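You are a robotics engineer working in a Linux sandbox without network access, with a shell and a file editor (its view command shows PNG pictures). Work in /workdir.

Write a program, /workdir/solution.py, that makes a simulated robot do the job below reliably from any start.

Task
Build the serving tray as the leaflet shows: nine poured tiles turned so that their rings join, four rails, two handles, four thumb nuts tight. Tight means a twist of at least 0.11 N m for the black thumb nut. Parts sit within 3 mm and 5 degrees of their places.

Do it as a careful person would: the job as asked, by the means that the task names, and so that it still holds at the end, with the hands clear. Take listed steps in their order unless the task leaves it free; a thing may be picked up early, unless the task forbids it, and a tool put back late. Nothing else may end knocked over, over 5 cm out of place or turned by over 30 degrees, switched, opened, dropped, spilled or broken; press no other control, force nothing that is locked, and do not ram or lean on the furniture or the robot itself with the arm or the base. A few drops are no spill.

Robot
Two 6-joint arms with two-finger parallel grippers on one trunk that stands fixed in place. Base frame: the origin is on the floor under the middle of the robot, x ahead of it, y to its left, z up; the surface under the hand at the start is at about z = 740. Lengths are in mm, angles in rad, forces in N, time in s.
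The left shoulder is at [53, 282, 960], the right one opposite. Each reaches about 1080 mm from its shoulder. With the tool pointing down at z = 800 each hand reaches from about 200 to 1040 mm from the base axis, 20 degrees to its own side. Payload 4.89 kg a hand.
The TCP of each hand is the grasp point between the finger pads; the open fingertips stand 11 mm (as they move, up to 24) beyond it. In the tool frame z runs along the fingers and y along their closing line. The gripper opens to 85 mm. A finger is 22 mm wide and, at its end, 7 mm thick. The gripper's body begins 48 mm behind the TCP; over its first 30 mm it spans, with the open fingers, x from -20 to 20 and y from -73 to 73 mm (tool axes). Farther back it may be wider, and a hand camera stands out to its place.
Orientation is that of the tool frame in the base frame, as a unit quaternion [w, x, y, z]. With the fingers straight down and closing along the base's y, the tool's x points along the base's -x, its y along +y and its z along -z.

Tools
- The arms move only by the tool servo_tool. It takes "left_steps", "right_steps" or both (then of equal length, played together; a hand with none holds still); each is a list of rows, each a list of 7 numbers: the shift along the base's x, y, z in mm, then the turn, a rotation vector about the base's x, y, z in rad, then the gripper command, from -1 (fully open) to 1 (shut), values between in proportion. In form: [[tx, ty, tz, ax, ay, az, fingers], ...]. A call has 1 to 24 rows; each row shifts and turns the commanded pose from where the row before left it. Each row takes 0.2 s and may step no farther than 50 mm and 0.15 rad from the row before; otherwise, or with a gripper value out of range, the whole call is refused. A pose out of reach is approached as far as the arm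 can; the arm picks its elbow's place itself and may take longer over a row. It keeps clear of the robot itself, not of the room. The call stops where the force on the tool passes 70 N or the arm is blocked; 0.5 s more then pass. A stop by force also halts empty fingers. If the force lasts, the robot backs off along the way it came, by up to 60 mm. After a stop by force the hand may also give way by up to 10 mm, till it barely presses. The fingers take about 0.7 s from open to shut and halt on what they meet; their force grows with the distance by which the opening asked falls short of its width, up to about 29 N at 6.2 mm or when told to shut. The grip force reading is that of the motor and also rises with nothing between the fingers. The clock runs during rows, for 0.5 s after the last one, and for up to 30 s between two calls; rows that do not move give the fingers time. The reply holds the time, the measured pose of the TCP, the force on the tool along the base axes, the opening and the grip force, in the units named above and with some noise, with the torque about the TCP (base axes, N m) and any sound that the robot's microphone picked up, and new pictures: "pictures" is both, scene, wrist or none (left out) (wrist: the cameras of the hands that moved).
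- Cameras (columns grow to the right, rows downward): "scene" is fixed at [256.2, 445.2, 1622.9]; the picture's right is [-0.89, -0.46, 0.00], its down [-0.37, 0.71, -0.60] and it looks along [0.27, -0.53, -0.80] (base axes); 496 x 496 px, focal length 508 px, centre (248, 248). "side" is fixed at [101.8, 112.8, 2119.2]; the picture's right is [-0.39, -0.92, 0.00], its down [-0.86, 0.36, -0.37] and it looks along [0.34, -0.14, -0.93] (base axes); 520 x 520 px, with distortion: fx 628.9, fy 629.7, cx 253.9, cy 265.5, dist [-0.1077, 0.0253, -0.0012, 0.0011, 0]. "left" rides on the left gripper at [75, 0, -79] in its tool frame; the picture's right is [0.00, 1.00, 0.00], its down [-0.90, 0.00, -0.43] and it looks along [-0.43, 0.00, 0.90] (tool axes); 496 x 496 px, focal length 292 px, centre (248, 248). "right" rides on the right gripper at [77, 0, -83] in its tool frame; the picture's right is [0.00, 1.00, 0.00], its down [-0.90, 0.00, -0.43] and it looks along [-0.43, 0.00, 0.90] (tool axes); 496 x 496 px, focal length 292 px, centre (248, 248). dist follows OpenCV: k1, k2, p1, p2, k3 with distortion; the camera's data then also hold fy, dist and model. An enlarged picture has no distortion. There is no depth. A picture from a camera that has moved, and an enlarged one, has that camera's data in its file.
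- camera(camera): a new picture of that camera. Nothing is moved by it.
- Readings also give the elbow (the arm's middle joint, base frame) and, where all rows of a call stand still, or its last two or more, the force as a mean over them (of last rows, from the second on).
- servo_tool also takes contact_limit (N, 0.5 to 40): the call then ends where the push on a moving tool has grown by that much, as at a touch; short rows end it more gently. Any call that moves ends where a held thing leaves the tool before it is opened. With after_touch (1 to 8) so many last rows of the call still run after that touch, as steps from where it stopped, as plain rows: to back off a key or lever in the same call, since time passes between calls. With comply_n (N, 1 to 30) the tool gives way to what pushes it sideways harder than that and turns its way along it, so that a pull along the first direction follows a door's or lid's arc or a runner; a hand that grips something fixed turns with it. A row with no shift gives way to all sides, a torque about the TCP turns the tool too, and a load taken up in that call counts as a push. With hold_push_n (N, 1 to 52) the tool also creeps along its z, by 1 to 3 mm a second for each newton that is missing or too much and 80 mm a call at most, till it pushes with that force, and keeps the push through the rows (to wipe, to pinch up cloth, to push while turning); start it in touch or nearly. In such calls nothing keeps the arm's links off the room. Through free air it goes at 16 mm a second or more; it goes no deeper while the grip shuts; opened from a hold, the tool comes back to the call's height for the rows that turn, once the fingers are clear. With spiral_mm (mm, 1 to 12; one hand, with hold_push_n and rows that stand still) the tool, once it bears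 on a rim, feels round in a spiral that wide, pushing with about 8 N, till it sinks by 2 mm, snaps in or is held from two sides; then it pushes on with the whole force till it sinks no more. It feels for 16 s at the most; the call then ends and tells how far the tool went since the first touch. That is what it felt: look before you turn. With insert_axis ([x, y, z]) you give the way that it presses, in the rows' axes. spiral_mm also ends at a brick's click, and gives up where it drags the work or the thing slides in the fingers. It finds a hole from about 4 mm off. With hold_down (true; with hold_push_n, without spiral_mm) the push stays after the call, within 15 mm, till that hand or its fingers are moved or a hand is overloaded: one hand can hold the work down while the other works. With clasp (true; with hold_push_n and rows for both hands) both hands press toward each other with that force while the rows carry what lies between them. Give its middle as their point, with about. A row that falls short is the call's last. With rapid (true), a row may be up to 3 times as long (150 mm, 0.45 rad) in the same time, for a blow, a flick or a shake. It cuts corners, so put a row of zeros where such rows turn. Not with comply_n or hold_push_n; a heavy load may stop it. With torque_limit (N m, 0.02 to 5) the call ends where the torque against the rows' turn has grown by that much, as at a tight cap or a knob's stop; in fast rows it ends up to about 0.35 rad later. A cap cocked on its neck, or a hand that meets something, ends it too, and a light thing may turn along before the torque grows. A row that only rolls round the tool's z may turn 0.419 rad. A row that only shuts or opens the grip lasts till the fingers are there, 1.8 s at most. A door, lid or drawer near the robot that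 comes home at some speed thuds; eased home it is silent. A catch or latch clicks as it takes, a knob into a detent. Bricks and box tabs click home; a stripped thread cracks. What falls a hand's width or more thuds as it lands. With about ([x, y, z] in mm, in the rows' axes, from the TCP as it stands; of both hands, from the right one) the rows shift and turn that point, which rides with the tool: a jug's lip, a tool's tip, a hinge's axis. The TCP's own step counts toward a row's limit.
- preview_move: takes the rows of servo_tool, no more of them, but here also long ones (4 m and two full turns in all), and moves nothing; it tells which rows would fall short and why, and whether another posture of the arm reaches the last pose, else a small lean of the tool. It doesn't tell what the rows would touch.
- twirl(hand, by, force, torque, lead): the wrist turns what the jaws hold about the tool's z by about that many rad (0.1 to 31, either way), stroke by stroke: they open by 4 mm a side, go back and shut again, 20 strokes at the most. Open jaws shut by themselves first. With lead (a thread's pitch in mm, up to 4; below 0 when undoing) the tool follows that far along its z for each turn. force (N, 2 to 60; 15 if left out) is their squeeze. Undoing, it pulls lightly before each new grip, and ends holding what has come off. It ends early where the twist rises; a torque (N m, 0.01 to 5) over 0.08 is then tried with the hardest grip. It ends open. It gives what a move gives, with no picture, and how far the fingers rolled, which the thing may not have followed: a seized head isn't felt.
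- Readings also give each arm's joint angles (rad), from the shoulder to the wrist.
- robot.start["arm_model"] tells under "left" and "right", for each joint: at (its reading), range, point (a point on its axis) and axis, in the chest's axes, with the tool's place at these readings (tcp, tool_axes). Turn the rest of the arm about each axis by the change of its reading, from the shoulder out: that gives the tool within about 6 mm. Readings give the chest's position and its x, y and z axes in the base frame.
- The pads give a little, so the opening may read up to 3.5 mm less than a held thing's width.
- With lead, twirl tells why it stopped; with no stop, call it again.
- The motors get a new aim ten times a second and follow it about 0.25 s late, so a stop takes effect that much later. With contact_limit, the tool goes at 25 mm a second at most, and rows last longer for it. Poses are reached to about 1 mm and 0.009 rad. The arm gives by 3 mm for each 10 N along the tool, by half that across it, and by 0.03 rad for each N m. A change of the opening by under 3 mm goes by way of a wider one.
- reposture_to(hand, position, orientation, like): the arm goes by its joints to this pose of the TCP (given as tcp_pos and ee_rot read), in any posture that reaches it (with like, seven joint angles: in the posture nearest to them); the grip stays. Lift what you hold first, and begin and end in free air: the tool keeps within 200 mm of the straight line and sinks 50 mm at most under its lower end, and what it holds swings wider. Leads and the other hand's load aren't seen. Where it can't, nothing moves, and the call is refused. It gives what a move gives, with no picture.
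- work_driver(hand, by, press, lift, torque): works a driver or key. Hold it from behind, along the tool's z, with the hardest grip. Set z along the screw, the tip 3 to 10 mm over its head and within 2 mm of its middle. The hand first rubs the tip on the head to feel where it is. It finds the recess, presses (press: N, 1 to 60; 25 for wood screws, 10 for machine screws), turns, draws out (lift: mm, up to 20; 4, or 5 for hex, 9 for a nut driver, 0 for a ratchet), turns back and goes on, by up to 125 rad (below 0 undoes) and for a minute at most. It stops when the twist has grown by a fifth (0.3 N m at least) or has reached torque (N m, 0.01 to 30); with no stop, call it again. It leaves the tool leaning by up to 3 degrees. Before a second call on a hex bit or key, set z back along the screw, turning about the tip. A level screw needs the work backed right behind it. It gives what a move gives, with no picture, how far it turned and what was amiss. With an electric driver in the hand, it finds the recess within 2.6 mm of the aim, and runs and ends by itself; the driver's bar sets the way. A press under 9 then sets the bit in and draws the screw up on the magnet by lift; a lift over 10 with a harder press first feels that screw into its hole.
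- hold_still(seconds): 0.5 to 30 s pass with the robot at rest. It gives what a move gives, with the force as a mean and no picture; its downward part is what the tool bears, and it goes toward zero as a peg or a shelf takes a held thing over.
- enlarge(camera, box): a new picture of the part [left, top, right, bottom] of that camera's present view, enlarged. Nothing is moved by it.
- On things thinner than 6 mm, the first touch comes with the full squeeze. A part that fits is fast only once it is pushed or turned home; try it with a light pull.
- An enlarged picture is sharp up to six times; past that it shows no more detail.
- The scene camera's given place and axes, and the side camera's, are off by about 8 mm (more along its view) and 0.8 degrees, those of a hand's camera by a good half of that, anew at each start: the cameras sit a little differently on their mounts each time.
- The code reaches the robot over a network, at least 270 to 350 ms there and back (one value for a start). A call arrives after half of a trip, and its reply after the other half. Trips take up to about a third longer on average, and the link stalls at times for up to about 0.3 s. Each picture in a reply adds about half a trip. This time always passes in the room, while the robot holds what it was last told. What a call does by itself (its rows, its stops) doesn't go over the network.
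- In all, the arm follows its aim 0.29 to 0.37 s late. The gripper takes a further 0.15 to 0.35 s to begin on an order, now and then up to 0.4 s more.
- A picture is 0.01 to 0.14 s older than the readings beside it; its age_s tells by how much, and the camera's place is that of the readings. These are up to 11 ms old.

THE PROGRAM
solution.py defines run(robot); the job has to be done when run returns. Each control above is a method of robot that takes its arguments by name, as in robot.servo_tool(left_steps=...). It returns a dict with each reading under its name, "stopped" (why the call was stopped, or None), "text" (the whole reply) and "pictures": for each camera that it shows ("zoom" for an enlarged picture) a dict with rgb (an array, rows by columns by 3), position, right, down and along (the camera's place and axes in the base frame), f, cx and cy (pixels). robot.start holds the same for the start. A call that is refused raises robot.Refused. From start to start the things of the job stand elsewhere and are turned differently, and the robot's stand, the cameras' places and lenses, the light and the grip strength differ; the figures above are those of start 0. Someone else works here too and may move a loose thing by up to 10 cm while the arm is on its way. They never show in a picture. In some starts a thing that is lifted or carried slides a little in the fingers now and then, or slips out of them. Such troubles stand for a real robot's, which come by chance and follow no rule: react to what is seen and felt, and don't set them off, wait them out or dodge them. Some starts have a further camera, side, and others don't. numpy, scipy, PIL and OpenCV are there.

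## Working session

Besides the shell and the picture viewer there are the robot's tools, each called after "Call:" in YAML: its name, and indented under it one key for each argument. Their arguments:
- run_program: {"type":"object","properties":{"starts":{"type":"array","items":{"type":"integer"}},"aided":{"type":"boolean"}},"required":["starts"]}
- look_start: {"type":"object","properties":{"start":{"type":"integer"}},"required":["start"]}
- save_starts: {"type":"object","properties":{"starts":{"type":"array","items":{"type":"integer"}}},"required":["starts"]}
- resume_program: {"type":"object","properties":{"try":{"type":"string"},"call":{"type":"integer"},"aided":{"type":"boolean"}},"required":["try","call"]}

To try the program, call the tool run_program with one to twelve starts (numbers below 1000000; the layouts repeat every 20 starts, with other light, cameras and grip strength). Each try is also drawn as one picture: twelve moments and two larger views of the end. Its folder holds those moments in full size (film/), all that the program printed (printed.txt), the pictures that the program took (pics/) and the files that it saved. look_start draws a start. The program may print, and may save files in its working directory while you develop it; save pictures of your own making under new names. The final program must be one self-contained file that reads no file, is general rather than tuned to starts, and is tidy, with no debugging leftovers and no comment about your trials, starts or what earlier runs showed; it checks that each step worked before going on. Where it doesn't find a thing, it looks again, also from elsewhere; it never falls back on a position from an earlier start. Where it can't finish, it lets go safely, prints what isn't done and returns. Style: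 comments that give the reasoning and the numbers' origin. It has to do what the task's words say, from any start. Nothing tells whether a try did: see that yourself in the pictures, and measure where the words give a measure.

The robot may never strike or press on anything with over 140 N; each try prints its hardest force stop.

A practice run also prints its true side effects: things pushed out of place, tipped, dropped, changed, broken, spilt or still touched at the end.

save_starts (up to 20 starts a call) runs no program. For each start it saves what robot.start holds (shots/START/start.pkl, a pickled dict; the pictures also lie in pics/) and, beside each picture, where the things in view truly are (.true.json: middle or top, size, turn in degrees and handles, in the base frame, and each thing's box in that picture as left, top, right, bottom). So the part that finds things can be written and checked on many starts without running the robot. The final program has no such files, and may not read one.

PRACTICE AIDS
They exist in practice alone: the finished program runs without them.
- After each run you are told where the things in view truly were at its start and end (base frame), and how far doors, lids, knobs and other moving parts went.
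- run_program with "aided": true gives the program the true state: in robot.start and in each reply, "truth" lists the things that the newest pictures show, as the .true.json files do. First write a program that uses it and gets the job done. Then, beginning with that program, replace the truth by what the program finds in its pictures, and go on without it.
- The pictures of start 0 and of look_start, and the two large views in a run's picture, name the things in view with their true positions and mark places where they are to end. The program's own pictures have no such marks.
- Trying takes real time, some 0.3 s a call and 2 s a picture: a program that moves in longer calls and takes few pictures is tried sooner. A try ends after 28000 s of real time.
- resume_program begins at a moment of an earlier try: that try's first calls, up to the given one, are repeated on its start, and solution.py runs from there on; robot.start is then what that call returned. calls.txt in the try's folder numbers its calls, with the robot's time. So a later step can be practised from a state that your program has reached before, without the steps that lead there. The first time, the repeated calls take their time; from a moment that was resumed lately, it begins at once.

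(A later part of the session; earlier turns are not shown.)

```bash
cd /workdir && sed -n 1,520p my/sol.py
```

```text
"""Builds the serving tray in the leaflet's order: nine tiles, four rails, two handles, four thumb nuts.

The parts have 0.5 mm of play, far less than the cameras' stated poses are off. So each hand camera is first
calibrated on the ribs of the tray's base. Then the table is mapped from above. Each part is measured from close by
before it is taken and again in the fingers, lowered by touch, and checked in its place. A part that has been
moved, has slipped out or has fallen over is searched for, set right and fitted again.

Lengths are in mm and angles in rad. A pose is a 4 x 4 matrix, in the robot's base frame unless said otherwise.
"""
import functools
import itertools

import cv2
import numpy as np
from scipy.ndimage import gaussian_filter1d, map_coordinates
from scipy.optimize import least_squares, minimize
from scipy.spatial.transform import Rotation

DOWN = np.diag([-1.0, 1.0, -1.0])
UP = np.array([0.0, 0.0, 1.0])
QUARTER = np.pi / 2
CIRCLE = np.array([[np.cos(a), np.sin(a), 0] for a in np.arange(32) * np.pi / 16])
inverse = np.linalg.inv


class Trouble(Exception):
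    """A step did not work out."""


class Lost(Trouble):
    """A part is not where it was."""

    def __init__(self, part, text):
        super().__init__(text)
        self.part = part


# ---------------------------------------------------------------- poses

def turn(vector):
    return Rotation.from_rotvec(vector).as_matrix()


def rotvec(matrix):
    return Rotation.from_matrix(matrix).as_rotvec()


def pose(position=(0, 0, 0), yaw=0.0, axes=None):
    """A 4 x 4 pose: the given axes, turned by yaw about the vertical, at position."""
    T = np.eye(4)
    T[:2, :2] = [[np.cos(yaw), -np.sin(yaw)], [np.sin(yaw), np.cos(yaw)]]
    if axes is not None:
        T[:3, :3] = T[:3, :3] @ axes
    T[:3, 3] = position
    return T


def nudged(T, x):
    """T shifted by x[:3] and turned by x[3:6], both in its own axes."""
    return T @ pose(x[:3], axes=turn(x[3:6]))


def raised(T, height):
    return pose(UP * height) @ T


def at_height(T, z):
    return raised(T, z - T[2, 3])


def apply(T, points):
    return np.asarray(points, float) @ T[:3, :3].T + T[:3, 3]


def yaw_of(T):
    """Heading, read off the y axis: that is the same for a part and for a tool pointing down."""
    return np.arctan2(-T[0, 1], T[1, 1])


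def tilt_of(T):
    return np.arccos(np.clip(T[2, 2], -1, 1))


def roll_of(T):
    """How far T is turned from upright about its own x axis."""
    return np.arctan2(T[2, 1], T[2, 2])


def rolled(angle, height=0.0):
    """A turn about the line that runs along x at that height."""
    return pose(UP * height, axes=turn([angle, 0, 0])) @ pose(-UP * height)


def between(a, b, t):
    """The pose at the share t of the way from a to b. The heading never passes 180 degrees, where the wrist ends."""
    spin = yaw_of(b) - yaw_of(a)
    lean = rotvec(turn(-UP * spin) @ b[:3, :3] @ a[:3, :3].T)
    return pose(a[:3, 3] + t * (b[:3, 3] - a[:3, 3]), t * spin, turn(t * lean) @ a[:3, :3])


def wrap(angle, period=2 * np.pi):
    return (angle + period / 2) % period - period / 2


def corners(T, half_x, half_y, z=0.0):
    return apply(T, [[sx * half_x, sy * half_y, z] for sx in (-1, 1) for sy in (-1, 1)])


def cuboid(half_x, half_y, low, high):
    return np.concatenate([corners(np.eye(4), half_x, half_y, z) for z in (low, high)])


def along_ray(eye, points, z):
    """Where the lines from the eye through the points pass that height."""
    return eye + (points - eye) * (z - eye[2]) / (points[..., 2:] - eye[2])


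def plane_points(T, half_x, half_y, step):
    """A raster on the x-y plane of T: rows run along x, columns along y."""
    x = np.arange(-round(half_x / step), round(half_x / step) + 1) * step
    y = np.arange(-round(half_y / step), round(half_y / step) + 1) * step
    return T[:3, 3] + x[:, None, None] * T[:3, 0] + y[:, None] * T[:3, 1]


# ---------------------------------------------------------------- pictures

def tone(rgb):
    """Two colour ratios and the lightness, in logarithms: a colour cast or dim light only shifts them."""
    log = np.log(np.asarray(rgb, np.float32) + 8)
    return np.stack([log[..., 0] - log[..., 1], log[..., 2] - log[..., 1], 0.5 * log.mean(-1)], -1)


class View:
    """A picture with its camera. `mount` corrects the camera's stated pose; tones are taken against the table's."""

    def __init__(self, picture, mount=np.zeros(6), table_tone=0.0):
        self.rgb = np.asarray(picture["rgb"], np.float32)
        self.tones = tone(self.rgb) - table_tone
        self.f, self.centre = picture["f"], np.array([picture["cx"], picture["cy"]])
        u, _, v = np.linalg.svd(np.stack([picture[k] for k in ("right", "down", "along")], 1))
        self.stated = pose(picture["position"], axes=u @ v)
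        self.set_mount(mount)

    def set_mount(self, mount):
        self.T = nudged(self.stated, mount)
        self.eye = self.T[:3, 3]

    def project(self, points):
        d = (np.asarray(points, float) - self.eye) @ self.T[:3, :3]
        return self.centre + self.f * d[..., :2] / np.maximum(d[..., 2:], 1e-3)

    def on_plane(self, pixels, T, z=0.0):
        """Where the pixels' rays meet the level z of the frame T, in T's axes."""
        d = (np.asarray(pixels, float) - self.centre) / self.f
        rays = np.concatenate([d, np.ones(d.shape[:-1] + (1,))], -1) @ self.T[:3, :3].T @ T[:3, :3]
        eye = apply(inverse(T), self.eye)
        return eye + rays * ((z - eye[2]) / rays[..., 2])[..., None]

    def sample(self, points, image=None):
        """The picture's values at the points; NaN outside it. Pixel i spans i to i + 1."""
        uv = (self.project(points) - 0.5).astype(np.float32)
        image = self.rgb if image is None else image
        out = cv2.remap(image, uv.reshape(len(uv), -1, 2), None, cv2.INTER_LINEAR, borderValue=(np.nan,) * 4)
        return out.reshape(uv.shape[:-1] + image.shape[2:])

    def silhouette(self, kind, T):
        """The pixels that a part at T covers."""
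        mask = np.zeros(self.rgb.shape[:2], np.uint8)
        for block in kind.blocks():
            # The corners are given in sixteenths of a pixel.
            outline = np.clip(16 * self.project(apply(T, block)) - 8, -1e6, 1e6).astype(np.int32)
            cv2.fillConvexPoly(mask, cv2.convexHull(outline), 1, shift=4)
        return mask

    def hide_beyond(self, points):
        """Blanks the rows from the uppermost of these points down, to leave out the fingers."""
        row = max(int(self.project(points)[:, 1].min()) - 3, 0)
        self.rgb[row:] = self.tones[row:] = np.nan
        return self


# ---------------------------------------------------------------- arms

def tip_length(opening):
    """How far the fingertips stand beyond the TCP; measured by touching the table."""
    return np.interp(opening, [0, 20, 30, 50, 60, 70, 85], [23.9, 24.1, 23.4, 20.8, 18.9, 16.3, 10.9])


@functools.cache
def hand_points(opening):
    """Points on the outside of the hand, in the tool's axes: fingers, links, body, camera."""
    tip, inner = tip_length(opening), opening / 2
    boxes = [(11, inner, tip), (11, inner + 7, tip), (11, inner + 12, tip - 18), (11, inner, tip - 36),
             (14, inner + 24, tip - 40), (17, inner * 2 / 3 + 42, tip / 2 - 44),
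             *((20, inner / 3 + 59, z) for z in (-48, -63, -78))]
    points = [[sx * x, sy * y, z] for x, y, z in boxes for sx in (-1, -0.5, 0, 0.5, 1) for sy in (-1, 1)]
    points += [45 * d + [0, 0, z] for d in CIRCLE[::2] for z in (-78, -100, -125, -160, -200, -280)]
    points += [[x, y, z] for x in (55, 80, 105) for y in (-24, 24) for z in (-65, -115)]
    return np.array(points)


class Arm:
    """One arm. `T` is the tool's measured pose and `aim` the pose that it is taken to be commanded to.

    `load` is the part in its fingers, and `held` that part's pose in the tool's axes.
    """

    def __init__(self, robot, name):
        self.robot, self.name = robot, name
        self.side = 1 if name == "left" else -1
        self.mount, self.table_tone, self.fingers = np.zeros(6), 0.0, -1.0
        self.load = self.held = None
        self.read(robot.start)
        self.aim = self.T
        self.whole = robot.start["pictures"][name]
        self.stated_camera = inverse(self.T) @ View(self.whole).stated
        self.root = np.add(robot.start["chest position"], robot.start["arm_model"][name]["point"][0])

    def read(self, reply):
        w, x, y, z = reply[self.name + "_ee_rot"]
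        self.T = pose(reply[self.name + "_tcp_pos"], axes=Rotation.from_quat([x, y, z, w]).as_matrix())
        self.width = reply[self.name + "_grip_width"]
        self.force = np.array(reply.get(self.name + "_mean force", reply[self.name + "_wrist_force"]))
        self.moment = np.array(reply[self.name + "_moment"])
        self.stopped = reply["stopped"]
        return reply

    @property
    def camera(self):
        """The hand camera's pose in the tool's axes."""
        return nudged(self.stated_camera, self.mount)

    def points(self):
        """Points on the hand and on its load, in the tool's axes."""
        points = [hand_points(round(max(self.width, 42.5 * (1 - self.fingers))))]
        for z in (0, self.load.kind.tall) if self.load else ():
            points.append(plane_points(self.held @ pose(z * UP), *self.load.kind.half, 5).reshape(-1, 3))
        return np.concatenate(points)

    def reaches(self, T):
        """Whether the pose is within the arm's reach, and within the wrist's travel with some to spare."""
        # From arm_model: the wrist lies 242 mm behind the TCP, 134 mm beside the arm's plane and 100 mm
        # beyond the end of the forearm; upper arm and forearm stretch to 817 mm; the last joint turns 3.05 rad.
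        wrist = apply(T, [0, 0, -242]) - self.root
        distance = max(np.hypot(*wrist[:2]), 135.0)
        straight = np.arctan2(wrist[1], wrist[0]) + self.side * np.arcsin(134 / distance)
        pitch = np.arctan2(T[:2, 2] @ [np.cos(straight), np.sin(straight)], -T[2, 2])
        out, up = np.sqrt(distance ** 2 - 134 ** 2) - 100 * np.cos(pitch), wrist[2] - 100 * np.sin(pitch)
        yaw = yaw_of(T)
        # The forearm's end, some 60 mm in radius, has to stay off the table when the tool leans.
        # Nearer than 300 mm the elbow swings back against the trunk.
        # The other hand waits 470 mm to its own side, and both are 146 mm wide.
        return (np.hypot(out, up) < 800 and self.root[2] + up > T[2, 3] + 70 and min(distance, T[0, 3]) > 300
                and abs(yaw - straight) < 2.85 and abs(yaw) < 2.95 and self.side * T[1, 3] > -260)

    def rows(self, start, goal, step):
        """Rows for a straight move, of that many mm and a little under 0.15 rad at most."""
        angle = 20 * np.linalg.norm(rotvec(between(start, goal, 0.05)[:3, :3] @ start[:3, :3].T))
        n = int(max(np.linalg.norm((goal - start)[:3, 3]) / step, angle / 0.14)) + 1
        path = [between(start, goal, i / n) for i in range(n + 1)]
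        return [[*(b - a)[:3, 3], *rotvec(b[:3, :3] @ a[:3, :3].T), self.fingers] for a, b in zip(path, path[1:])]

    def move(self, *goals, step=40.0, rest=3, **options):
        """Goes through the poses and comes to rest. Returns False if something stopped it."""
        rows = []
        for start, goal in zip((self.aim,) + goals, goals):
            rows += self.rows(start, goal, step)
        rows += [[0.0] * 6 + [self.fingers]] * rest
        for part in np.array_split(rows, (len(rows) + 23) // 24):
            self.read(self.robot.servo_tool(**{self.name + "_steps": part.tolist()}, **options))
            if self.stopped:
                break
        self.aim = goals[-1] if goals else self.aim
        off = inverse(self.aim) @ self.T
        if self.stopped or "hold_push_n" in options or np.linalg.norm(off[:3, 3]) > 3.5:
            self.aim = self.T
        elif goals and np.linalg.norm(self.force) < 2:
            # The tool scatters by about 0.5 mm round its aim, so one reading corrects the aim only in part.
            self.aim = nudged(self.aim, 0.4 * np.r_[off[:3, 3], rotvec(off[:3, :3])])
        return not self.stopped

    def go(self, *goals, within=3.5, **options):
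        """A move through free air, which has to arrive within that many mm."""
        for path in (goals, goals[-1:]):
            if not self.move(*path, **options):
                raise Trouble(f"the {self.name} arm was stopped ({self.stopped})")
            if np.linalg.norm((self.T - goals[-1])[:3, 3]) < within:
                return
        raise Trouble(f"the {self.name} arm does not get to {goals[-1][:3, 3].round()}")

    def set_opening(self, opening):
        self.fingers = float(1 - 2 * opening / 85)

    def grip(self, opening):
        self.set_opening(opening)
        self.move(rest=4)

    def is_empty(self):
        """Whether fingers that were told to shut have nothing between them; the thinnest hold is 9 mm."""
        return self.width < 5

    def settle(self, goal, points, tolerance, tries=8):
        """Brings the points (in the tool's axes) to where the goal puts them. Returns how far off they stay."""
        for i in range(tries + 1):
            error = apply(self.T, points) - apply(goal, points)
            off = max(np.hypot(error[:, 0], error[:, 1]).max(), np.abs(error[:, 2]).max() / 2)
            if off < tolerance or i == tries:
                return off
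            # Steps under 1 mm or 0.008 rad may be ignored, so a correction goes by way of a larger one.
            twisted = np.linalg.norm(error - error.mean(0), axis=1).max() > 0.6 * tolerance
            self.go(raised(nudged(goal, [0, 0, 0, 0, 0, 0.012 * twisted]), 1.5), goal, rest=2)

    def look(self, points=None):
        """A picture from the hand camera, enlarged to just hold the points if there are any."""
        if points is None:
            return View(self.robot.camera(camera=self.name)["pictures"][self.name], self.mount, self.table_tone)
        size = len(self.whole["rgb"])
        d = apply(inverse(self.T @ self.camera), points).reshape(-1, 3)
        uv = np.clip([self.whole["cx"], self.whole["cy"]] + self.whole["f"] * d[:, :2] / d[:, 2:], 0, size)
        half = int(np.clip(np.ptp(uv, axis=0).max() / 2 + 2, size / 12 + 1, size / 2))
        if half > 0.42 * size:
            return self.look()
        u, v = np.clip((uv.min(0) + uv.max(0)) / 2, half, size - half).astype(int).tolist()
        reply = self.robot.enlarge(camera=self.name, box=[u - half, v - half, u + half, v + half])
        return View(reply["pictures"]["zoom"], self.mount, self.table_tone)

    def look_around(self, points=None):
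        """Such a picture down to the fingertips."""
        return self.look(points).hide_beyond(corners(self.T, 12, self.width / 2, tip_length(self.width)))

    def facing(self, point, distance, yaw=0.0, pitch=0.0, roll=0.0, row=-0.25, column=0.0):
        """The tool pose that shows the point from that distance, above the fingers in the picture."""
        T = pose(yaw=yaw, axes=turn([0, pitch, 0]) @ turn([roll, 0, 0]) @ DOWN)
        ray = np.array([column, row, 1]) / np.linalg.norm([column, row, 1])
        T[:3, 3] = point - apply(T @ self.camera, ray * distance)
        return T

    def over(self, point, height, yaw=0.0):
        """The pose with the tool pointing down and the camera straight above the point."""
        T = pose(yaw=yaw, axes=DOWN)
        T[:3, 3] = point + UP * height - apply(T, self.camera[:3, 3])
        return T


# ---------------------------------------------------------------- the parts

# The kit's sizes (mm) and colours, as measured in close pictures from the hand cameras.
PITCH = 53.0  # from cell to cell: a 50 mm tile, a 2 mm rib and 1 mm of play
STUD = 91.0  # from the base's middle to its studs, both ways; also from a rail's middle to its holes
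BOARD = 12.0  # the base's thickness
STUD_TIP = 32.0  # over the base's upper face
SHOULDER = 81.0  # from a rail's middle to where its half-height ends begin
RIB = 3.4  # the height of the ribs between the cells
BOW = 32.0  # the height of the axis of a handle's bar
TOPPLED = np.radians(100.6)  # the roll of a handle that lies on its bar and on the edge of its strip
STUD_RIM = np.r_[2 * CIRCLE, 3 * CIRCLE - UP], np.r_[CIRCLE, CIRCLE]  # both edges of the chamfer at a stud's tip
NUT_UNDERSIDE = np.r_[11.4 * CIRCLE, 3.45 * CIRCLE] + 11 * UP, np.r_[CIRCLE, CIRCLE]  # the rim of an upturned nut
RIB_OUTLINE = np.array([[1.0, 0.0], [1.0, 1.8], [0.3, RIB]])  # half of a rib's section: across, up
TABLE = 740.0  # the table's nominal height, which serves until it is measured
# N m. The task asks for 0.11. The wrist's reading scatters by 0.02 and peaks 0.04 above the twist that stays.
TWIST = 0.18

COLOURS = {"table": (120, 120, 120), "white": (155, 165, 185), "gold": (145, 120, 40), "teal": (20, 100, 115),
           "blue": (30, 50, 145), "navy": (22, 28, 65), "walnut": (108, 88, 83), "brass": (135, 102, 28),
           "black": (26, 28, 33), "wood": (109, 88, 72)}
# The rings of the finished picture: each one's outer radius from the tray's middle, and its colour.
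RINGS = ((8, "white"), (29, "gold"), (36.3, "white"), (58.5, "teal"), (65.5, "white"), (76, "teal"),
         (87.3, "blue"), (93.5, "white"), (999, "navy"))


class Kind:
    """A sort of part. Its origin is the middle of its underside, and x runs along it.

    `turns` is the number of headings in which it looks the same, and `tips` lists the heights over its underside
    to which the fingertips may come down on it, best first. A tile's `cell` is the one whose pattern it bears.
    """

    def __init__(self, name, half, height, turns, tips, colour=None, cell=None, end_height=None):
        self.name, self.half, self.height = name, np.array(half, float), height
        self.turns, self.tips, self.colour, self.cell = turns, tips, colour, cell
        self.end_height = height if end_height is None else end_height
        self.long = half[0] > half[1]
        self.bevel = 0.38 if cell else 0.15 if colour == "walnut" else 0.0
        self.width, self.tall = (10, 36) if colour == "brass" else (2 * half[1], height)
        # A rail's top is no darker than the shadow round it, so it is told by its hue.
        self.weights = np.float32([1, 1, 0.15 if colour == "walnut" else 1])

    def covers(self, points, margin=0.0):
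        if self is NUT:
            return np.hypot(points[..., 0], points[..., 1]) <= self.half[0] + margin
        return (np.abs(points[..., :2]) <= self.half + margin).all(-1)

    def top(self, points):
        return np.where(np.abs(points[..., 0]) > SHOULDER, self.end_height, self.height)

    def paint(self, points):
        """The colours of the part's upper face at the points."""
        if self.cell is None:
            return np.array(COLOURS[self.colour])
        radius = np.linalg.norm(points[..., :2] + PITCH * np.array(self.cell), axis=-1)
        return np.array([COLOURS[name] for _, name in RINGS])[np.searchsorted([r for r, _ in RINGS], radius)]

    @functools.cache
    def pattern(self, step, margin=6.0):
        """A raster of points on the part and on the table round it, and their tones as a camera blurs them."""
        half = np.round((self.half + margin) / step) * step
        points = plane_points(np.eye(4), *half, step / 3)
        rgb = np.where(self.covers(points)[..., None], self.paint(points), COLOURS["table"]).astype(np.float32)
        tones = tone(cv2.GaussianBlur(rgb, (0, 0), 1.2 / (step / 3))[::3, ::3]) * self.weights
        points = points[::3, ::3]
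        points[..., 2] = self.top(points)
        return points, tones

    @functools.cache
    def blocks(self):
        """Convex pieces, each given by its corners, that make up the part's body."""
        if self is NUT:
            return [np.r_[12 * CIRCLE[::2], 12 * CIRCLE[::2] + self.height * UP]]
        if self is HANDLE:
            bow = [[-45, 0, 7], [-45, 0, 25], [-38, 0, BOW], [38, 0, BOW], [45, 0, 25], [45, 0, 7]]
            ball = 4.5 * np.r_[CIRCLE[::8], np.roll(CIRCLE[::4], 1, axis=1)]
            bars = [np.r_[ball + a, ball + b] for a, b in zip(bow, bow[1:])]
            return [cuboid(101, 6, 0, 3), cuboid(96, 10, 0, 3), *bars]
        if self in RAILS:
            return [cuboid(SHOULDER, 10, 0, 18), cuboid(101, 10, self.end_height - 9, self.end_height)]
        return [cuboid(*self.half, 0, self.height or -BOARD)]

    def lowest(self, T):
        return apply(T, np.concatenate(self.blocks()))[:, 2].min()

    @functools.cache
    def rim(self):
        """Points on the edges of the upper face, and the directions that lead out of it there."""
        if self is NUT:
            points, normals = np.r_[11.4 * CIRCLE, 4.35 * CIRCLE], np.r_[CIRCLE, CIRCLE]
        else:
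            marks = []
            for axis in (0, 1):
                span = self.half[1 - axis] - (7.5 if self is HANDLE else 2.5)
                for along in np.linspace(-span, span, max(int(span / 2), 5)):
                    for sign in (-1, 1):
                        normal = sign * np.eye(3)[axis]
                        marks.append((normal * (self.half[axis] - self.bevel) + along * np.eye(3)[1 - axis], normal))
            if self.long:
                marks += [(3.5 * d + [sign * STUD, 0, 0], -d) for sign in (-1, 1) for d in CIRCLE[::2]]
            points, normals = map(np.array, zip(*marks))
        return points + np.outer(self.top(points), UP), normals


class Tray(Kind):
    """The base with the parts that are in place on it, taken as one thing. Its origin is on the base's top."""

    def __init__(self, done=()):
        super().__init__("base", (101, 101), 0, 4, (), "wood")
        self.done = tuple(done)
        self.cells = [tuple(np.round(slot[:2, 3] / PITCH).astype(int)) for kind, slot in done if kind.cell]

    def paint(self, points):
        flat = np.abs(points[..., :2])
        ribs = (np.abs(wrap(flat - PITCH / 2, PITCH)).min(-1) < 1.3) & (flat.max(-1) < SHOULDER)
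        rgb = np.where(ribs[..., None], COLOURS["black"], COLOURS["wood"])
        for kind, slot in self.done:
            local = apply(inverse(slot), points)
            covered = kind.covers(local)
            rgb[covered] = kind.paint(local[covered])
        return rgb

    def top(self, points):
        height = np.zeros(points.shape[:-1])
        for kind, slot in self.done:
            height[kind.covers(apply(inverse(slot), points), 1.5)] = slot[2, 3] + kind.height
        return height

    def rim(self):
        """The rims of the tiles."""
        rims = [(apply(slot, kind.rim()[0]), kind.rim()[1] @ slot[:3, :3].T) for kind, slot in self.done if kind.cell]
        return [np.concatenate(both) for both in zip(*rims)]


MIDDLE = Kind("middle tile", (25, 25), 10, 4, (2.5, 5.5), cell=(0, 0))
EDGE = Kind("edge tile", (25, 25), 10, 1, (2.5, 5.5), cell=(1, 0))
CORNER = Kind("corner tile", (25, 25), 10, 1, (4, 5.5), cell=(1, 1))
LOW_RAIL = Kind("lower rail", (101, 10), 18, 2, (11, 13.5), "walnut", end_height=9)
HIGH_RAIL = Kind("upper rail", (101, 10), 18, 2, (11, 13.5), "walnut")
HANDLE = Kind("handle", (101, 10), 3, 2, (14, 22), "brass")
NUT = Kind("thumb nut", (12, 12), 11, 1, (3, 5.5), "black")
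RAILS = (LOW_RAIL, HIGH_RAIL)
KINDS = (MIDDLE, EDGE, CORNER, *RAILS, HANDLE, NUT)


def likeness(view, kind, T, margin=6.0):
    """Correlation (1 at best) between the picture and a part lying at T, and the picture's contrast."""
    points, tones = kind.pattern(1.5, margin)
    seen = view.sample(apply(T, points), view.tones) * kind.weights
    # Where a flank of the part faces the camera, the rim beyond it shows that flank, not the table.
    foot = along_ray(apply(inverse(T), view.eye), points, 0)
    known = np.isfinite(seen[..., 0])
    if known.mean() < 0.9:
        return 0.0, 0.0
    known &= kind.covers(points) | ~kind.covers(foot)
    seen, tones = seen[known] - seen[known].mean(0), tones[known] - tones[known].mean(0)
    product = (seen * tones).sum()
    return product / np.sqrt((seen ** 2).sum() * (tones ** 2).sum() + 1e-9), product / (tones ** 2).sum()


def is_turned_so(view, kind, T):
    """Whether the tile at T shows this pattern, turned so, rather than another. Glare dims all alike."""
    best = max((likeness(view, other, T @ pose(yaw=i * QUARTER), 0.0)[0], other is kind and i == 0)
               for other in (MIDDLE, EDGE, CORNER) for i in range(4 // other.turns))
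    return best[0] > 0.2 and best[1]


def climb(views, kind, T, axes=(0, 1, 5), first=3.0, last=0.5, margin=6.0):
    """Slides and turns T, along and about these of its axes, to where the likeness is best."""
    def score(trial):
        return np.mean([likeness(view, kind, trial, margin)[0] for view in views])

    moves = np.eye(6)[list(axes)] / [1, 1, 1, 25, kind.half[0], kind.half[0]]
    best, size = score(T), first
    while size >= last:
```

```bash
cd /workdir && sed -n 520,925p my/sol.py
```

```text
    while size >= last:
        trials = [nudged(T, move * size * sign) for move in moves for sign in (-1, 1)]
        scores = [score(trial) for trial in trials]
        if max(scores) > best + 1e-4:
            best, T = max(scores), trials[np.argmax(scores)]
        else:
            size /= 2
    return best, T


class Part:
    def __init__(self, kind, T, score=0.0):
        self.kind, self.T, self.score = kind, T, score
        self.sure, self.upturned, self.tried = False, False, []

    def flip(self):
        """Takes the underside for the top: a nut's outline stays, and one sort of rail becomes the other."""
        self.T = self.T @ rolled(np.pi, self.kind.height / 2)
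        self.kind = {LOW_RAIL: HIGH_RAIL, HIGH_RAIL: LOW_RAIL, NUT: NUT}[self.kind]

    def grip_line(self):
        """A frame in the middle of what the fingers take of it: x along the part, z as near upright as can be."""
        return self.T @ pose(UP * (BOW if self.kind is HANDLE else self.kind.height / 2)) @ rolled(-roll_of(self.T))

    def is_same(self, other):
        """Whether the two look alike and lie alike."""
        off = inverse(other.T) @ self.T
        return (self.kind.colour == other.kind.colour and self.kind.cell == other.kind.cell
                and abs(off[0, 3]) < 0.3 * self.kind.half[0] + 5 and abs(off[1, 3]) < 10
                and (self.kind is NUT or abs(wrap(yaw_of(off), 2 * np.pi / self.kind.turns)) < 0.25))

    def overlaps(self, other):
        """Whether the two cannot both be there: a middle point of one lies in the other."""
        return any(b.kind.covers(apply(inverse(b.T) @ a.T, np.outer([-0.5, 0, 0.5], [a.kind.half[0], 0, 0]))).any()
                   for a, b in ((self, other), (other, self)))


def is_gone(view, part):
    """Whether the view shows the part's place, but not the part."""
    points = corners(part.T, *(part.kind.half + 10))
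    return np.isfinite(view.sample(points)).all() and likeness(view, part.kind, part.T)[0] < 0.3


def without_doubles(parts):
    kept = []
    for part in sorted(parts, key=lambda p: -p.score):
        if not any(part.overlaps(other) for other in kept):
            kept.append(part)
    return kept


def find_parts(view, frame, radius, kinds=KINDS, least=0.6, margin=6.0):
    """The parts that lie level with the frame, within about that radius of it, and are at least that alike."""
    step, hits = 3.0, []
    blurred = cv2.GaussianBlur(view.tones, (0, 0), 1.0 * view.f / (view.eye[2] - frame[2, 3]))
    for i, yaw in enumerate(yaw_of(frame) + np.radians(np.arange(-45, 45, 3.75))):
        points = plane_points(pose(frame[:3, 3] + 8 * UP, yaw), radius, radius, step)
        image = view.sample(points, blurred)
        image = np.where(np.isnan(image), np.nanmedian(image[::4, ::4], axis=(0, 1)), image)
        for kind in kinds:
            # Only large parts need the fine steps in heading; both sorts of rail look alike at this size.
            if (i % 3 and kind.half[0] < 50) or (i and kind is NUT) or (kind is LOW_RAIL and HIGH_RAIL in kinds):
                continue
            for quarter in range(1 if kind is NUT else 4 // kind.turns):
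                model = np.ascontiguousarray(np.rot90(kind.pattern(step, margin)[1], quarter))
                match = cv2.matchTemplate(image * kind.weights, model, cv2.TM_CCOEFF_NORMED)
                peaks = (match > least - 0.05) & (match == cv2.dilate(match, np.ones((7, 7), np.uint8)))
                for row, col in np.argwhere(peaks):
                    place = points[row + model.shape[0] // 2, col + model.shape[1] // 2] - 8 * UP
                    hits.append(Part(kind, pose(place, yaw + quarter * QUARTER), match[row, col]))
    parts = []
    for kind in kinds:
        strong = [hit for hit in hits if hit.kind is kind and likeness(view, kind, hit.T, margin)[1] > 0.2]
        for hit in without_doubles(strong):
            for sort in RAILS if kind in RAILS else (kind,):
                score, T = climb([view], sort, hit.T, margin=margin)
                if score > least and likeness(view, sort, T, margin)[1] > 0.3:
                    # A part that the picture's border cuts may seem shifted, so a whole view of it ranks higher.
                    cut = np.isnan(view.sample(corners(T, *(sort.half + 6), sort.height))).any()
                    parts.append(Part(sort, T, score - 0.15 * cut))
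    return without_doubles(parts)


def edge_profiles(view, T, rim, across):
    """How clear an edge there is, from 0 to 1, along a short line across each rim point."""
    points, normals = rim
    lines = points[:, None] + normals[:, None] * across[:, None]
    sideways = np.cross(UP, normals)[:, None, None] * np.linspace(-0.4, 0.4, 5)[:, None]
    colour = np.log(view.sample(apply(T, lines[:, :, None] + sideways)).mean(2) + 20)
    pixel = np.linalg.norm(view.eye - T[:3, 3]) / view.f
    width = max(1.5, 0.6 * pixel / (across[1] - across[0]))
    step = gaussian_filter1d(colour, width, axis=1, order=1, mode="nearest") * 2.5 * width
    # Shadows change only the lightness, so that counts for less than the colour.
    size = np.nan_to_num(np.linalg.norm(step - 0.6 * step.mean(-1, keepdims=True), axis=-1))
    return size / (0.5 * size + 0.5 * size.max(1, keepdims=True) + 0.05)


def fit_rim(views, T, rim, spread, reach=3.0, pivot=None):
    """Moves T so that the rim lies on edges. `spread` is how far it may be off along and about the pivot's axes.

    Returns the pose and the share of the rim points in view that have an edge right there.
    """
    points, normals = rim
    pivot = T if pivot is None else pivot
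    relative, x, chance = inverse(pivot) @ T, np.zeros(6), np.random.default_rng(0)
    scatter = np.eye(6)
    for span in (reach, np.sqrt(reach), 1.0):
        across = np.linspace(-1.3 * span, 1.3 * span, 27 + 2 * int(3 * span))
        here, *near = [nudged(pivot, (x + dx) * spread) @ relative for dx in [np.zeros(6), *0.01 * np.eye(6)]]
        profiles, slopes = [], []
        for view in views:
            seen = np.isfinite(view.sample(apply(here, points))[:, 0])
            profiles.append(edge_profiles(view, here, rim, across)[seen])
            moved = [view.on_plane(view.project(apply(other, points)), here, points[:, 2]) for other in near]
            slopes.append(100 * ((np.array(moved) - points) * normals).sum(-1)[:, seen])
        profiles, slopes = np.vstack(profiles), np.hstack(slopes)
        if len(profiles) < 12:
            return T, 0.0

        def clarity(steps):
            column = (steps @ slopes - across[0]) / (across[1] - across[0])
            return map_coordinates(profiles, [np.indices(column.shape)[1], column], order=1)

        # Random trials are drawn ever closer round the best ones; single edges would mislead a local search.
        step = np.zeros(6)
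        for count in (3000,) + (500,) * 6:
            trials = chance.multivariate_normal(step, scatter, count)
            best = trials[np.argsort(0.005 * ((x + trials) ** 2).sum(1) - clarity(trials).mean(1))[:30]]
            step, scatter = best.mean(0), 1.5 * np.cov(best.T)
        x = x + step
        scatter = np.linalg.inv(np.eye(6) + slopes @ slopes.T / len(profiles) / (0.2 * span) ** 2)
    return nudged(pivot, x * spread) @ relative, (clarity(step[None]) > 0.4).mean()


# ---------------------------------------------------------------- parts that lie anyhow

def evidence(view, kind, known):
    """For each pixel: 1 if it has the part's colour, -1 if not, and 0 if one of the known parts accounts for it."""
    red, blue, light = np.moveaxis(cv2.GaussianBlur(view.tones, (0, 0), 0.8), -1, 0)
    # In glare and in shade, the wood is 0.05 to 0.3 redder than the table and brass 0.35 to 1.1 less blue.
    # A nut is 0.5 to 0.7 darker; in glare only 0.2, but then it is 0.25 bluer, which no shadow is.
    if kind is HANDLE:
        coloured, mistakable = blue < -0.35, (HANDLE, MIDDLE)
    elif kind is NUT:
        coloured = (light - 2 * blue < -0.55) & (np.abs(blue - 0.1) < 0.3) & (np.abs(red) < 0.16)
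        mistakable = (NUT,)
    else:
        coloured, mistakable = (red > 0.05) & (blue > -0.35), RAILS
    accounted = np.zeros(red.shape, np.uint8)
    for part in sorted(known, key=lambda p: p.T[2, 3] + p.kind.height):
        same = part.kind in mistakable or (kind in RAILS and part.kind.colour == "wood")
        accounted[view.silhouette(part.kind, part.T) > 0] = same
    return np.float32(np.where(coloured, 1.0 - cv2.dilate(accounted, np.ones((5, 5))), -1.0) * np.isfinite(red))


def shares(view, signs, kind, T):
    """How much of a part at T shows its colour, how much another, and how much of a 6 mm border has its colour too."""
    mask = view.silhouette(kind, T)
    border = cv2.distanceTransform(1 - mask, cv2.DIST_L2, 3) < 6 * view.f / np.linalg.norm(view.eye - T[:3, 3])
    inside, border = signs[mask > 0], signs[border & (mask == 0)]
    return np.array([found.sum() / max(len(found), 1) for found in (inside > 0, inside < 0, border > 0)])


def find_patches(view, signs, kind, frame, radius, allowed):
    """Rough poses for the part, where a patch of about its size has its colour."""
    step, hits = 3.0, []
    for yaw in np.radians(np.arange(0, 180, 5) if kind.long else [0]):
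        points = plane_points(pose(frame[:3, 3] + 22 * UP, yaw), radius, radius, step)
        image = np.float32((view.sample(points, signs) > 0) & allowed(points))
        share = cv2.blur(image, (7, round(2 * kind.half[0] / step)), borderType=cv2.BORDER_CONSTANT)
        peaks = (share > (0.2 if kind.long else 0.35)) & (share == cv2.dilate(share, np.ones((21, 21), np.uint8)))
        for row, col in np.argwhere(peaks):
            hits.append(Part(kind, pose(points[row, col] - kind.tall / 2 * UP, yaw), share[row, col]))
    return without_doubles(hits)


def fit_body(views, signs, kind, T):
    """The pose near T, lying on any side, whose outlines best cover what speaks for the part in the views."""
    middle = pose(UP * kind.tall / 2)
    scale = np.array([8, 4, 6, 0.3, 5 / kind.half[0], 4 / kind.half[0]])

    def improve(start, images, size):
        def place(x):
            return start @ middle @ pose(x[:3], axes=turn([0, x[4], x[5]])) @ rolled(x[3]) @ inverse(middle)

        def cost(x):
            return -sum(image[view.silhouette(kind, place(x * scale)) > 0].sum() for view, image in zip(views, images))

        fit = minimize(cost, np.zeros(6), method="Nelder-Mead",
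                       options=dict(initial_simplex=size * np.r_[np.zeros((1, 6)), np.eye(6)], maxfev=250))
        return fit.fun, place(fit.x * scale)

    # Blurred and with little penalty, the evidence draws the outline from farther off.
    blurred = [cv2.GaussianBlur(np.maximum(image, -0.15), (0, 0), 3) for image in signs]
    fits = []
    for i in range(4 if kind in RAILS else 6):
        start = T @ (pose(yaw=i * np.pi / 5) @ rolled(QUARTER * (i > 0), 5.5) if kind is NUT else
                     rolled(i * (QUARTER if kind in RAILS else np.pi / 3), kind.tall / 2))
        fit = None, start
        for images, size in ((blurred, 1.5), (signs, 0.7), (signs, -0.4)):
            fit = improve(fit[1], images, size)
        fits.append(fit)
    return min(fits, key=lambda fit: fit[0])[1]


# ---------------------------------------------------------------- the base

def rib_marks(view, base, reach, filled=()):
    """Both edges of the bare ribs where they show near their expected places: (axis, offset, pixels)."""
    across = np.arange(-reach, reach + 0.01, 0.1)
    marks = []
    for axis, line, cell in np.ndindex(2, 4, 3):
        if any((c[axis] in (line - 2, line - 1)) and c[1 - axis] == cell - 1 for c in filled):
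            continue
        offset = (line - 1.5) * PITCH
        for along in (cell - 1 + np.linspace(-0.3, 0.3, 4)) * PITCH:
            local = np.zeros((len(across), 5, 3))
            local[..., axis], local[..., 1 - axis] = offset + across[:, None], along + np.linspace(-2, 2, 5)
            red = view.sample(apply(base, local))[..., 0].mean(1)
            if np.isnan(red).any():
                continue
            first = last = np.argmin(gaussian_filter1d(red, 5))
            dark, wood = red[first], min(red[:5].mean(), red[-5:].mean())
            if wood < 1.6 * dark + 10:
                continue
            level = (dark + wood) / 2
            while first > 0 and red[first] < level:
                first -= 1
            while last < len(red) - 1 and red[last] < level:
                last += 1
            edges = np.zeros((2, 3))
            edges[:, 1 - axis] = along
            edges[0, axis] = offset + across[first] + 0.1 * (red[first] - level) / (red[first] - red[first + 1])
            edges[1, axis] = offset + across[last] - 0.1 * (red[last] - level) / (red[last] - red[last - 1])
            if edges[1, axis] - edges[0, axis] < 5:
                marks.append((axis, offset, *view.project(apply(base, edges)).ravel()))
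    return np.array(marks).reshape(-1, 6)


def rib_errors(view, base, marks):
    """How far (mm) the ribs' middles are seen from where that base pose puts them."""
    axis, n = marks[:, 0].astype(int), np.arange(len(marks))
    eye = apply(inverse(base), view.eye)
    error = 0
    for sign, pixels in ((-1, marks[:, 2:4]), (1, marks[:, 4:6])):
        seen = view.on_plane(pixels, base)[n, axis]
        slope = (seen - eye[axis]) / eye[2]
        # On the far side of a rib the outline is its top, not its foot.
        outline = (RIB_OUTLINE[:, 0] + sign * slope[:, None] * RIB_OUTLINE[:, 1]).max(1)
        error = error + (seen - marks[:, 1] - sign * outline) / 2
    return error


def fit_ribs(views, base, reaches, filled=(), height=False, mount=None):
    """Refines the base's pose on its ribs; if asked, also its height and the camera's mount.

    Returns the pose, the mount, and the least number of marks that agree in any view and direction.
    """
    x = np.r_[base[:3, 3], yaw_of(base), np.zeros(6) if mount is None else mount]
    free = np.array([True, True, height, True] + [mount is not None] * 6)
    scale = np.array([1, 1, 1, 0.01, 1, 1, 1, 0.01, 0.01, 0.01])

    def errors(values):
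        x[free] = values
        if mount is not None:
            for view in views:
                view.set_mount(x[4:])
        return [rib_errors(view, pose(x[:3], x[3]), m) for view, m in zip(views, marks)]

    for reach in reaches:
        marks = [rib_marks(view, pose(x[:3], x[3]), reach, filled) for view in views]
        start = x[free]
        # A weak pull toward the start keeps a fit on few marks from wandering.
        fit = least_squares(lambda v: np.concatenate(errors(v) + [(v - start) / scale[free] / 100]), start,
                            loss="soft_l1", f_scale=0.15, x_scale=scale[free])
        final = errors(fit.x)
    good = min((np.abs(e[m[:, 0] == axis]) < 0.45).sum() for e, m in zip(final, marks) for axis in (0, 1))
    return pose(x[:3], x[3]), x[4:], good


# ---------------------------------------------------------------- what stands in the way

class Table:
    """A map of the table: where it is bare, the leaflets and the wall behind, and other people's things."""

    STEP = 3.0  # mm a cell
    CLUTTER = 60.0  # the height allowed for any unknown thing on the table
    LEVELS = 12.0 * np.arange(5)  # at which such things are mapped: the next kit's dial overhangs at 46 mm
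    # A leaflet's stand and the wall, as triangulated from the hand cameras' pictures:
    WALL = 195.0  # from the leaflets' foot to the wall
    LEAN = np.radians(30)  # from upright
    BOARD_TOP = 270.0

    def __init__(self, z):
        self.z = z
        self.points = plane_points(pose([660, 0, z]), 510, 690, self.STEP)
        self.x, self.y = self.points[:, 0, 0], self.points[0, :, 1]
        self.seen, self.grey, self.bare, self.paper, self.ours = np.zeros((5, *self.points.shape[:2]), bool)
        self.foot = self.left = self.right = self.front = None
        self.boards = np.zeros(len(self.y), bool)
        self.looks, self.clutter, self.outline = [], None, None

    def add(self, view):
        tones = view.sample(self.points, cv2.GaussianBlur(view.tones, (0, 0), 1.2))
        # Against the table, paper is about 0.15 bluer than red; the table itself varies by 0.05.
        cool = tones[..., 1] - tones[..., 0]
        grey = (np.abs(cool) < 0.075) & (np.abs(tones[..., 0]) < 0.06)
        grey |= (view.sample(self.points).max(-1) > 250) & (np.abs(cool) < 0.14)
        self.seen |= np.isfinite(cool)
        self.grey |= grey
        # Black things have the table's hue too. Of the shadows, only that of a leaflet is as dark.
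        bare = grey & (tones[..., 2] > -0.4)
        self.bare |= bare
        self.looks.append((view.eye, np.isfinite(cool), bare))
        self.paper |= (cool > 0.09) & (cool < 0.3) & (tones[..., 2] > -0.3)

    def find_foot(self):
        """Finds the line on which the leaflets stand: behind it much more of the table's width is paper."""
        self.right, self.left = self.y[(self.grey.sum(0) * self.STEP > 150).nonzero()[0][[0, -1]]]
        width = (self.paper & ~self.grey)[:, self.y < self.left].sum(1) * self.STEP
        rise = np.convolve(width, np.r_[np.ones(4), -np.ones(4)] / 4, "same")
        # The wall behind gives a second such rise.
        first = np.argmax(rise > max(120, 0.4 * rise.max()))
        if first:
            self.foot = self.x[first + np.argmax(rise[first:first + 5])] - self.STEP
        return self.foot is not None

    def claim(self, *parts):
        """Takes what shows at these parts' places to be the job's own, and works out the obstacles anew."""
        for part in parts:
            self.ours |= part.kind.covers(apply(inverse(part.T), self.points), 10)
        self.front = self.x[(self.bare.sum(1) * self.STEP > 300).nonzero()[0].min()]
        back = (self.x > self.foot + 15) & (self.x < self.foot + 160)
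        boards = (self.seen & ~self.grey & ~self.ours)[back].sum(0) > self.grey[back].sum(0)
        boards = cv2.morphologyEx(np.uint8(boards & (self.y < self.left)), cv2.MORPH_OPEN, np.ones((9, 1)))
        # Grey print passes for table, which leaves gaps; two leaflets stand much more than 120 mm apart.
        self.boards = cv2.morphologyEx(boards, cv2.MORPH_CLOSE, np.ones((41, 1))).ravel() > 0
        unknown = ~self.ours & (self.y < self.left - 10)
        unknown &= ((self.x > self.front + 10) & (self.x < self.foot - 10))[:, None]
        layers = []
        for height in self.LEVELS:
            # A point is free if any camera saw bare table through it.
            ends = [map_coordinates(np.int8(seen & unknown) - 2 * np.int8(bare),
                                    self.cell(along_ray(eye, self.points + height * UP, self.z)), order=0)
                    for eye, seen, bare in self.looks]
            taken = (np.max(ends, 0) > 0) & (np.min(ends, 0) >= 0)
            taken &= layers[0] < height if layers else True
            taken = cv2.morphologyEx(np.uint8(taken), cv2.MORPH_OPEN, np.ones((5, 5)))
            taken[:, self.y > self.left + 70] = 1
            layers.append(cv2.distanceTransform(1 - taken, cv2.DIST_L2, 5) * self.STEP - self.STEP / 2)
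        self.clutter, self.outline = np.array(layers), np.min(layers, 0)

    def cell(self, points):
        return [(points[..., 0] - self.x[0]) / self.STEP, (points[..., 1] - self.y[0]) / self.STEP]

    def beside_boards(self, y):
        return np.abs(np.subtract.outer(y, self.y[self.boards])).min(-1, initial=999) - self.STEP

    def gap_to_tall(self, points):
        """Least distance from the points to the leaflets, taken as solid wedges, and to the wall."""
        depth, height = points[:, 0] - self.foot, points[:, 2] - self.z
        to_board = np.maximum.reduce([height * np.sin(self.LEAN) - depth * np.cos(self.LEAN),
                                      height - self.BOARD_TOP, self.beside_boards(points[:, 1])])
        return min(to_board.min(), self.WALL - depth.max())

    def beside_clutter(self, points):
        """How far the points are from other people's things, as seen from straight above."""
        return map_coordinates(self.outline, self.cell(points), order=1, mode="nearest")

    def gaps_to_clutter(self, points):
        """How far they are from these things at their own heights."""
        height = points[..., 2] - self.z
        beside = map_coordinates(self.clutter, [height / self.LEVELS[1], *self.cell(points)], order=1, mode="nearest")
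        return np.maximum(beside, height - self.CLUTTER)

    def hides(self, eye, points):
        """Whether these things may be in the line of sight to each point."""
        heights = [np.maximum(self.z + level, points[..., 2:]) for level in self.LEVELS]
        return np.any([self.gaps_to_clutter(along_ray(eye, points, z)) < 0 for z in heights], 0)

    def covered(self, view):
        """The pixels that may show these things."""
        pixels = np.moveaxis(np.indices(view.rgb.shape[:2])[::-1], 0, -1)
        return self.hides(view.eye, view.on_plane(pixels, np.eye(4), self.z))

    def holds(self, points):
        """Whether a part could lie there, so that it is not a printed one or a thing on the next table."""
        x, y = points[..., 0], points[..., 1]
        on_board = (x > self.foot) & (np.interp(y, self.y, self.boards) > 0)
        return (self.front < x) & (x < self.foot + self.WALL) & (self.right < y) & (y < self.left) & ~on_board

    def is_open(self, points):
        """Whether, besides, the table was seen there with nothing on it but the job's own things."""
        seen = map_coordinates(self.seen, self.cell(points), order=0)
        return self.holds(points) & seen & (self.beside_clutter(points) > 8)

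    def is_free(self, points, margin):
        """Whether the points lie on table that was seen, that far from its edges and from other people's things."""
        x, y = points[:, 0], points[:, 1]
        return (self.front + margin < x.min() and x.max() < self.foot - margin and y.max() < self.left - margin
                and map_coordinates(self.seen, self.cell(points), order=0).all()
                and self.beside_clutter(points).min() > margin)


# ---------------------------------------------------------------- the workplace
```

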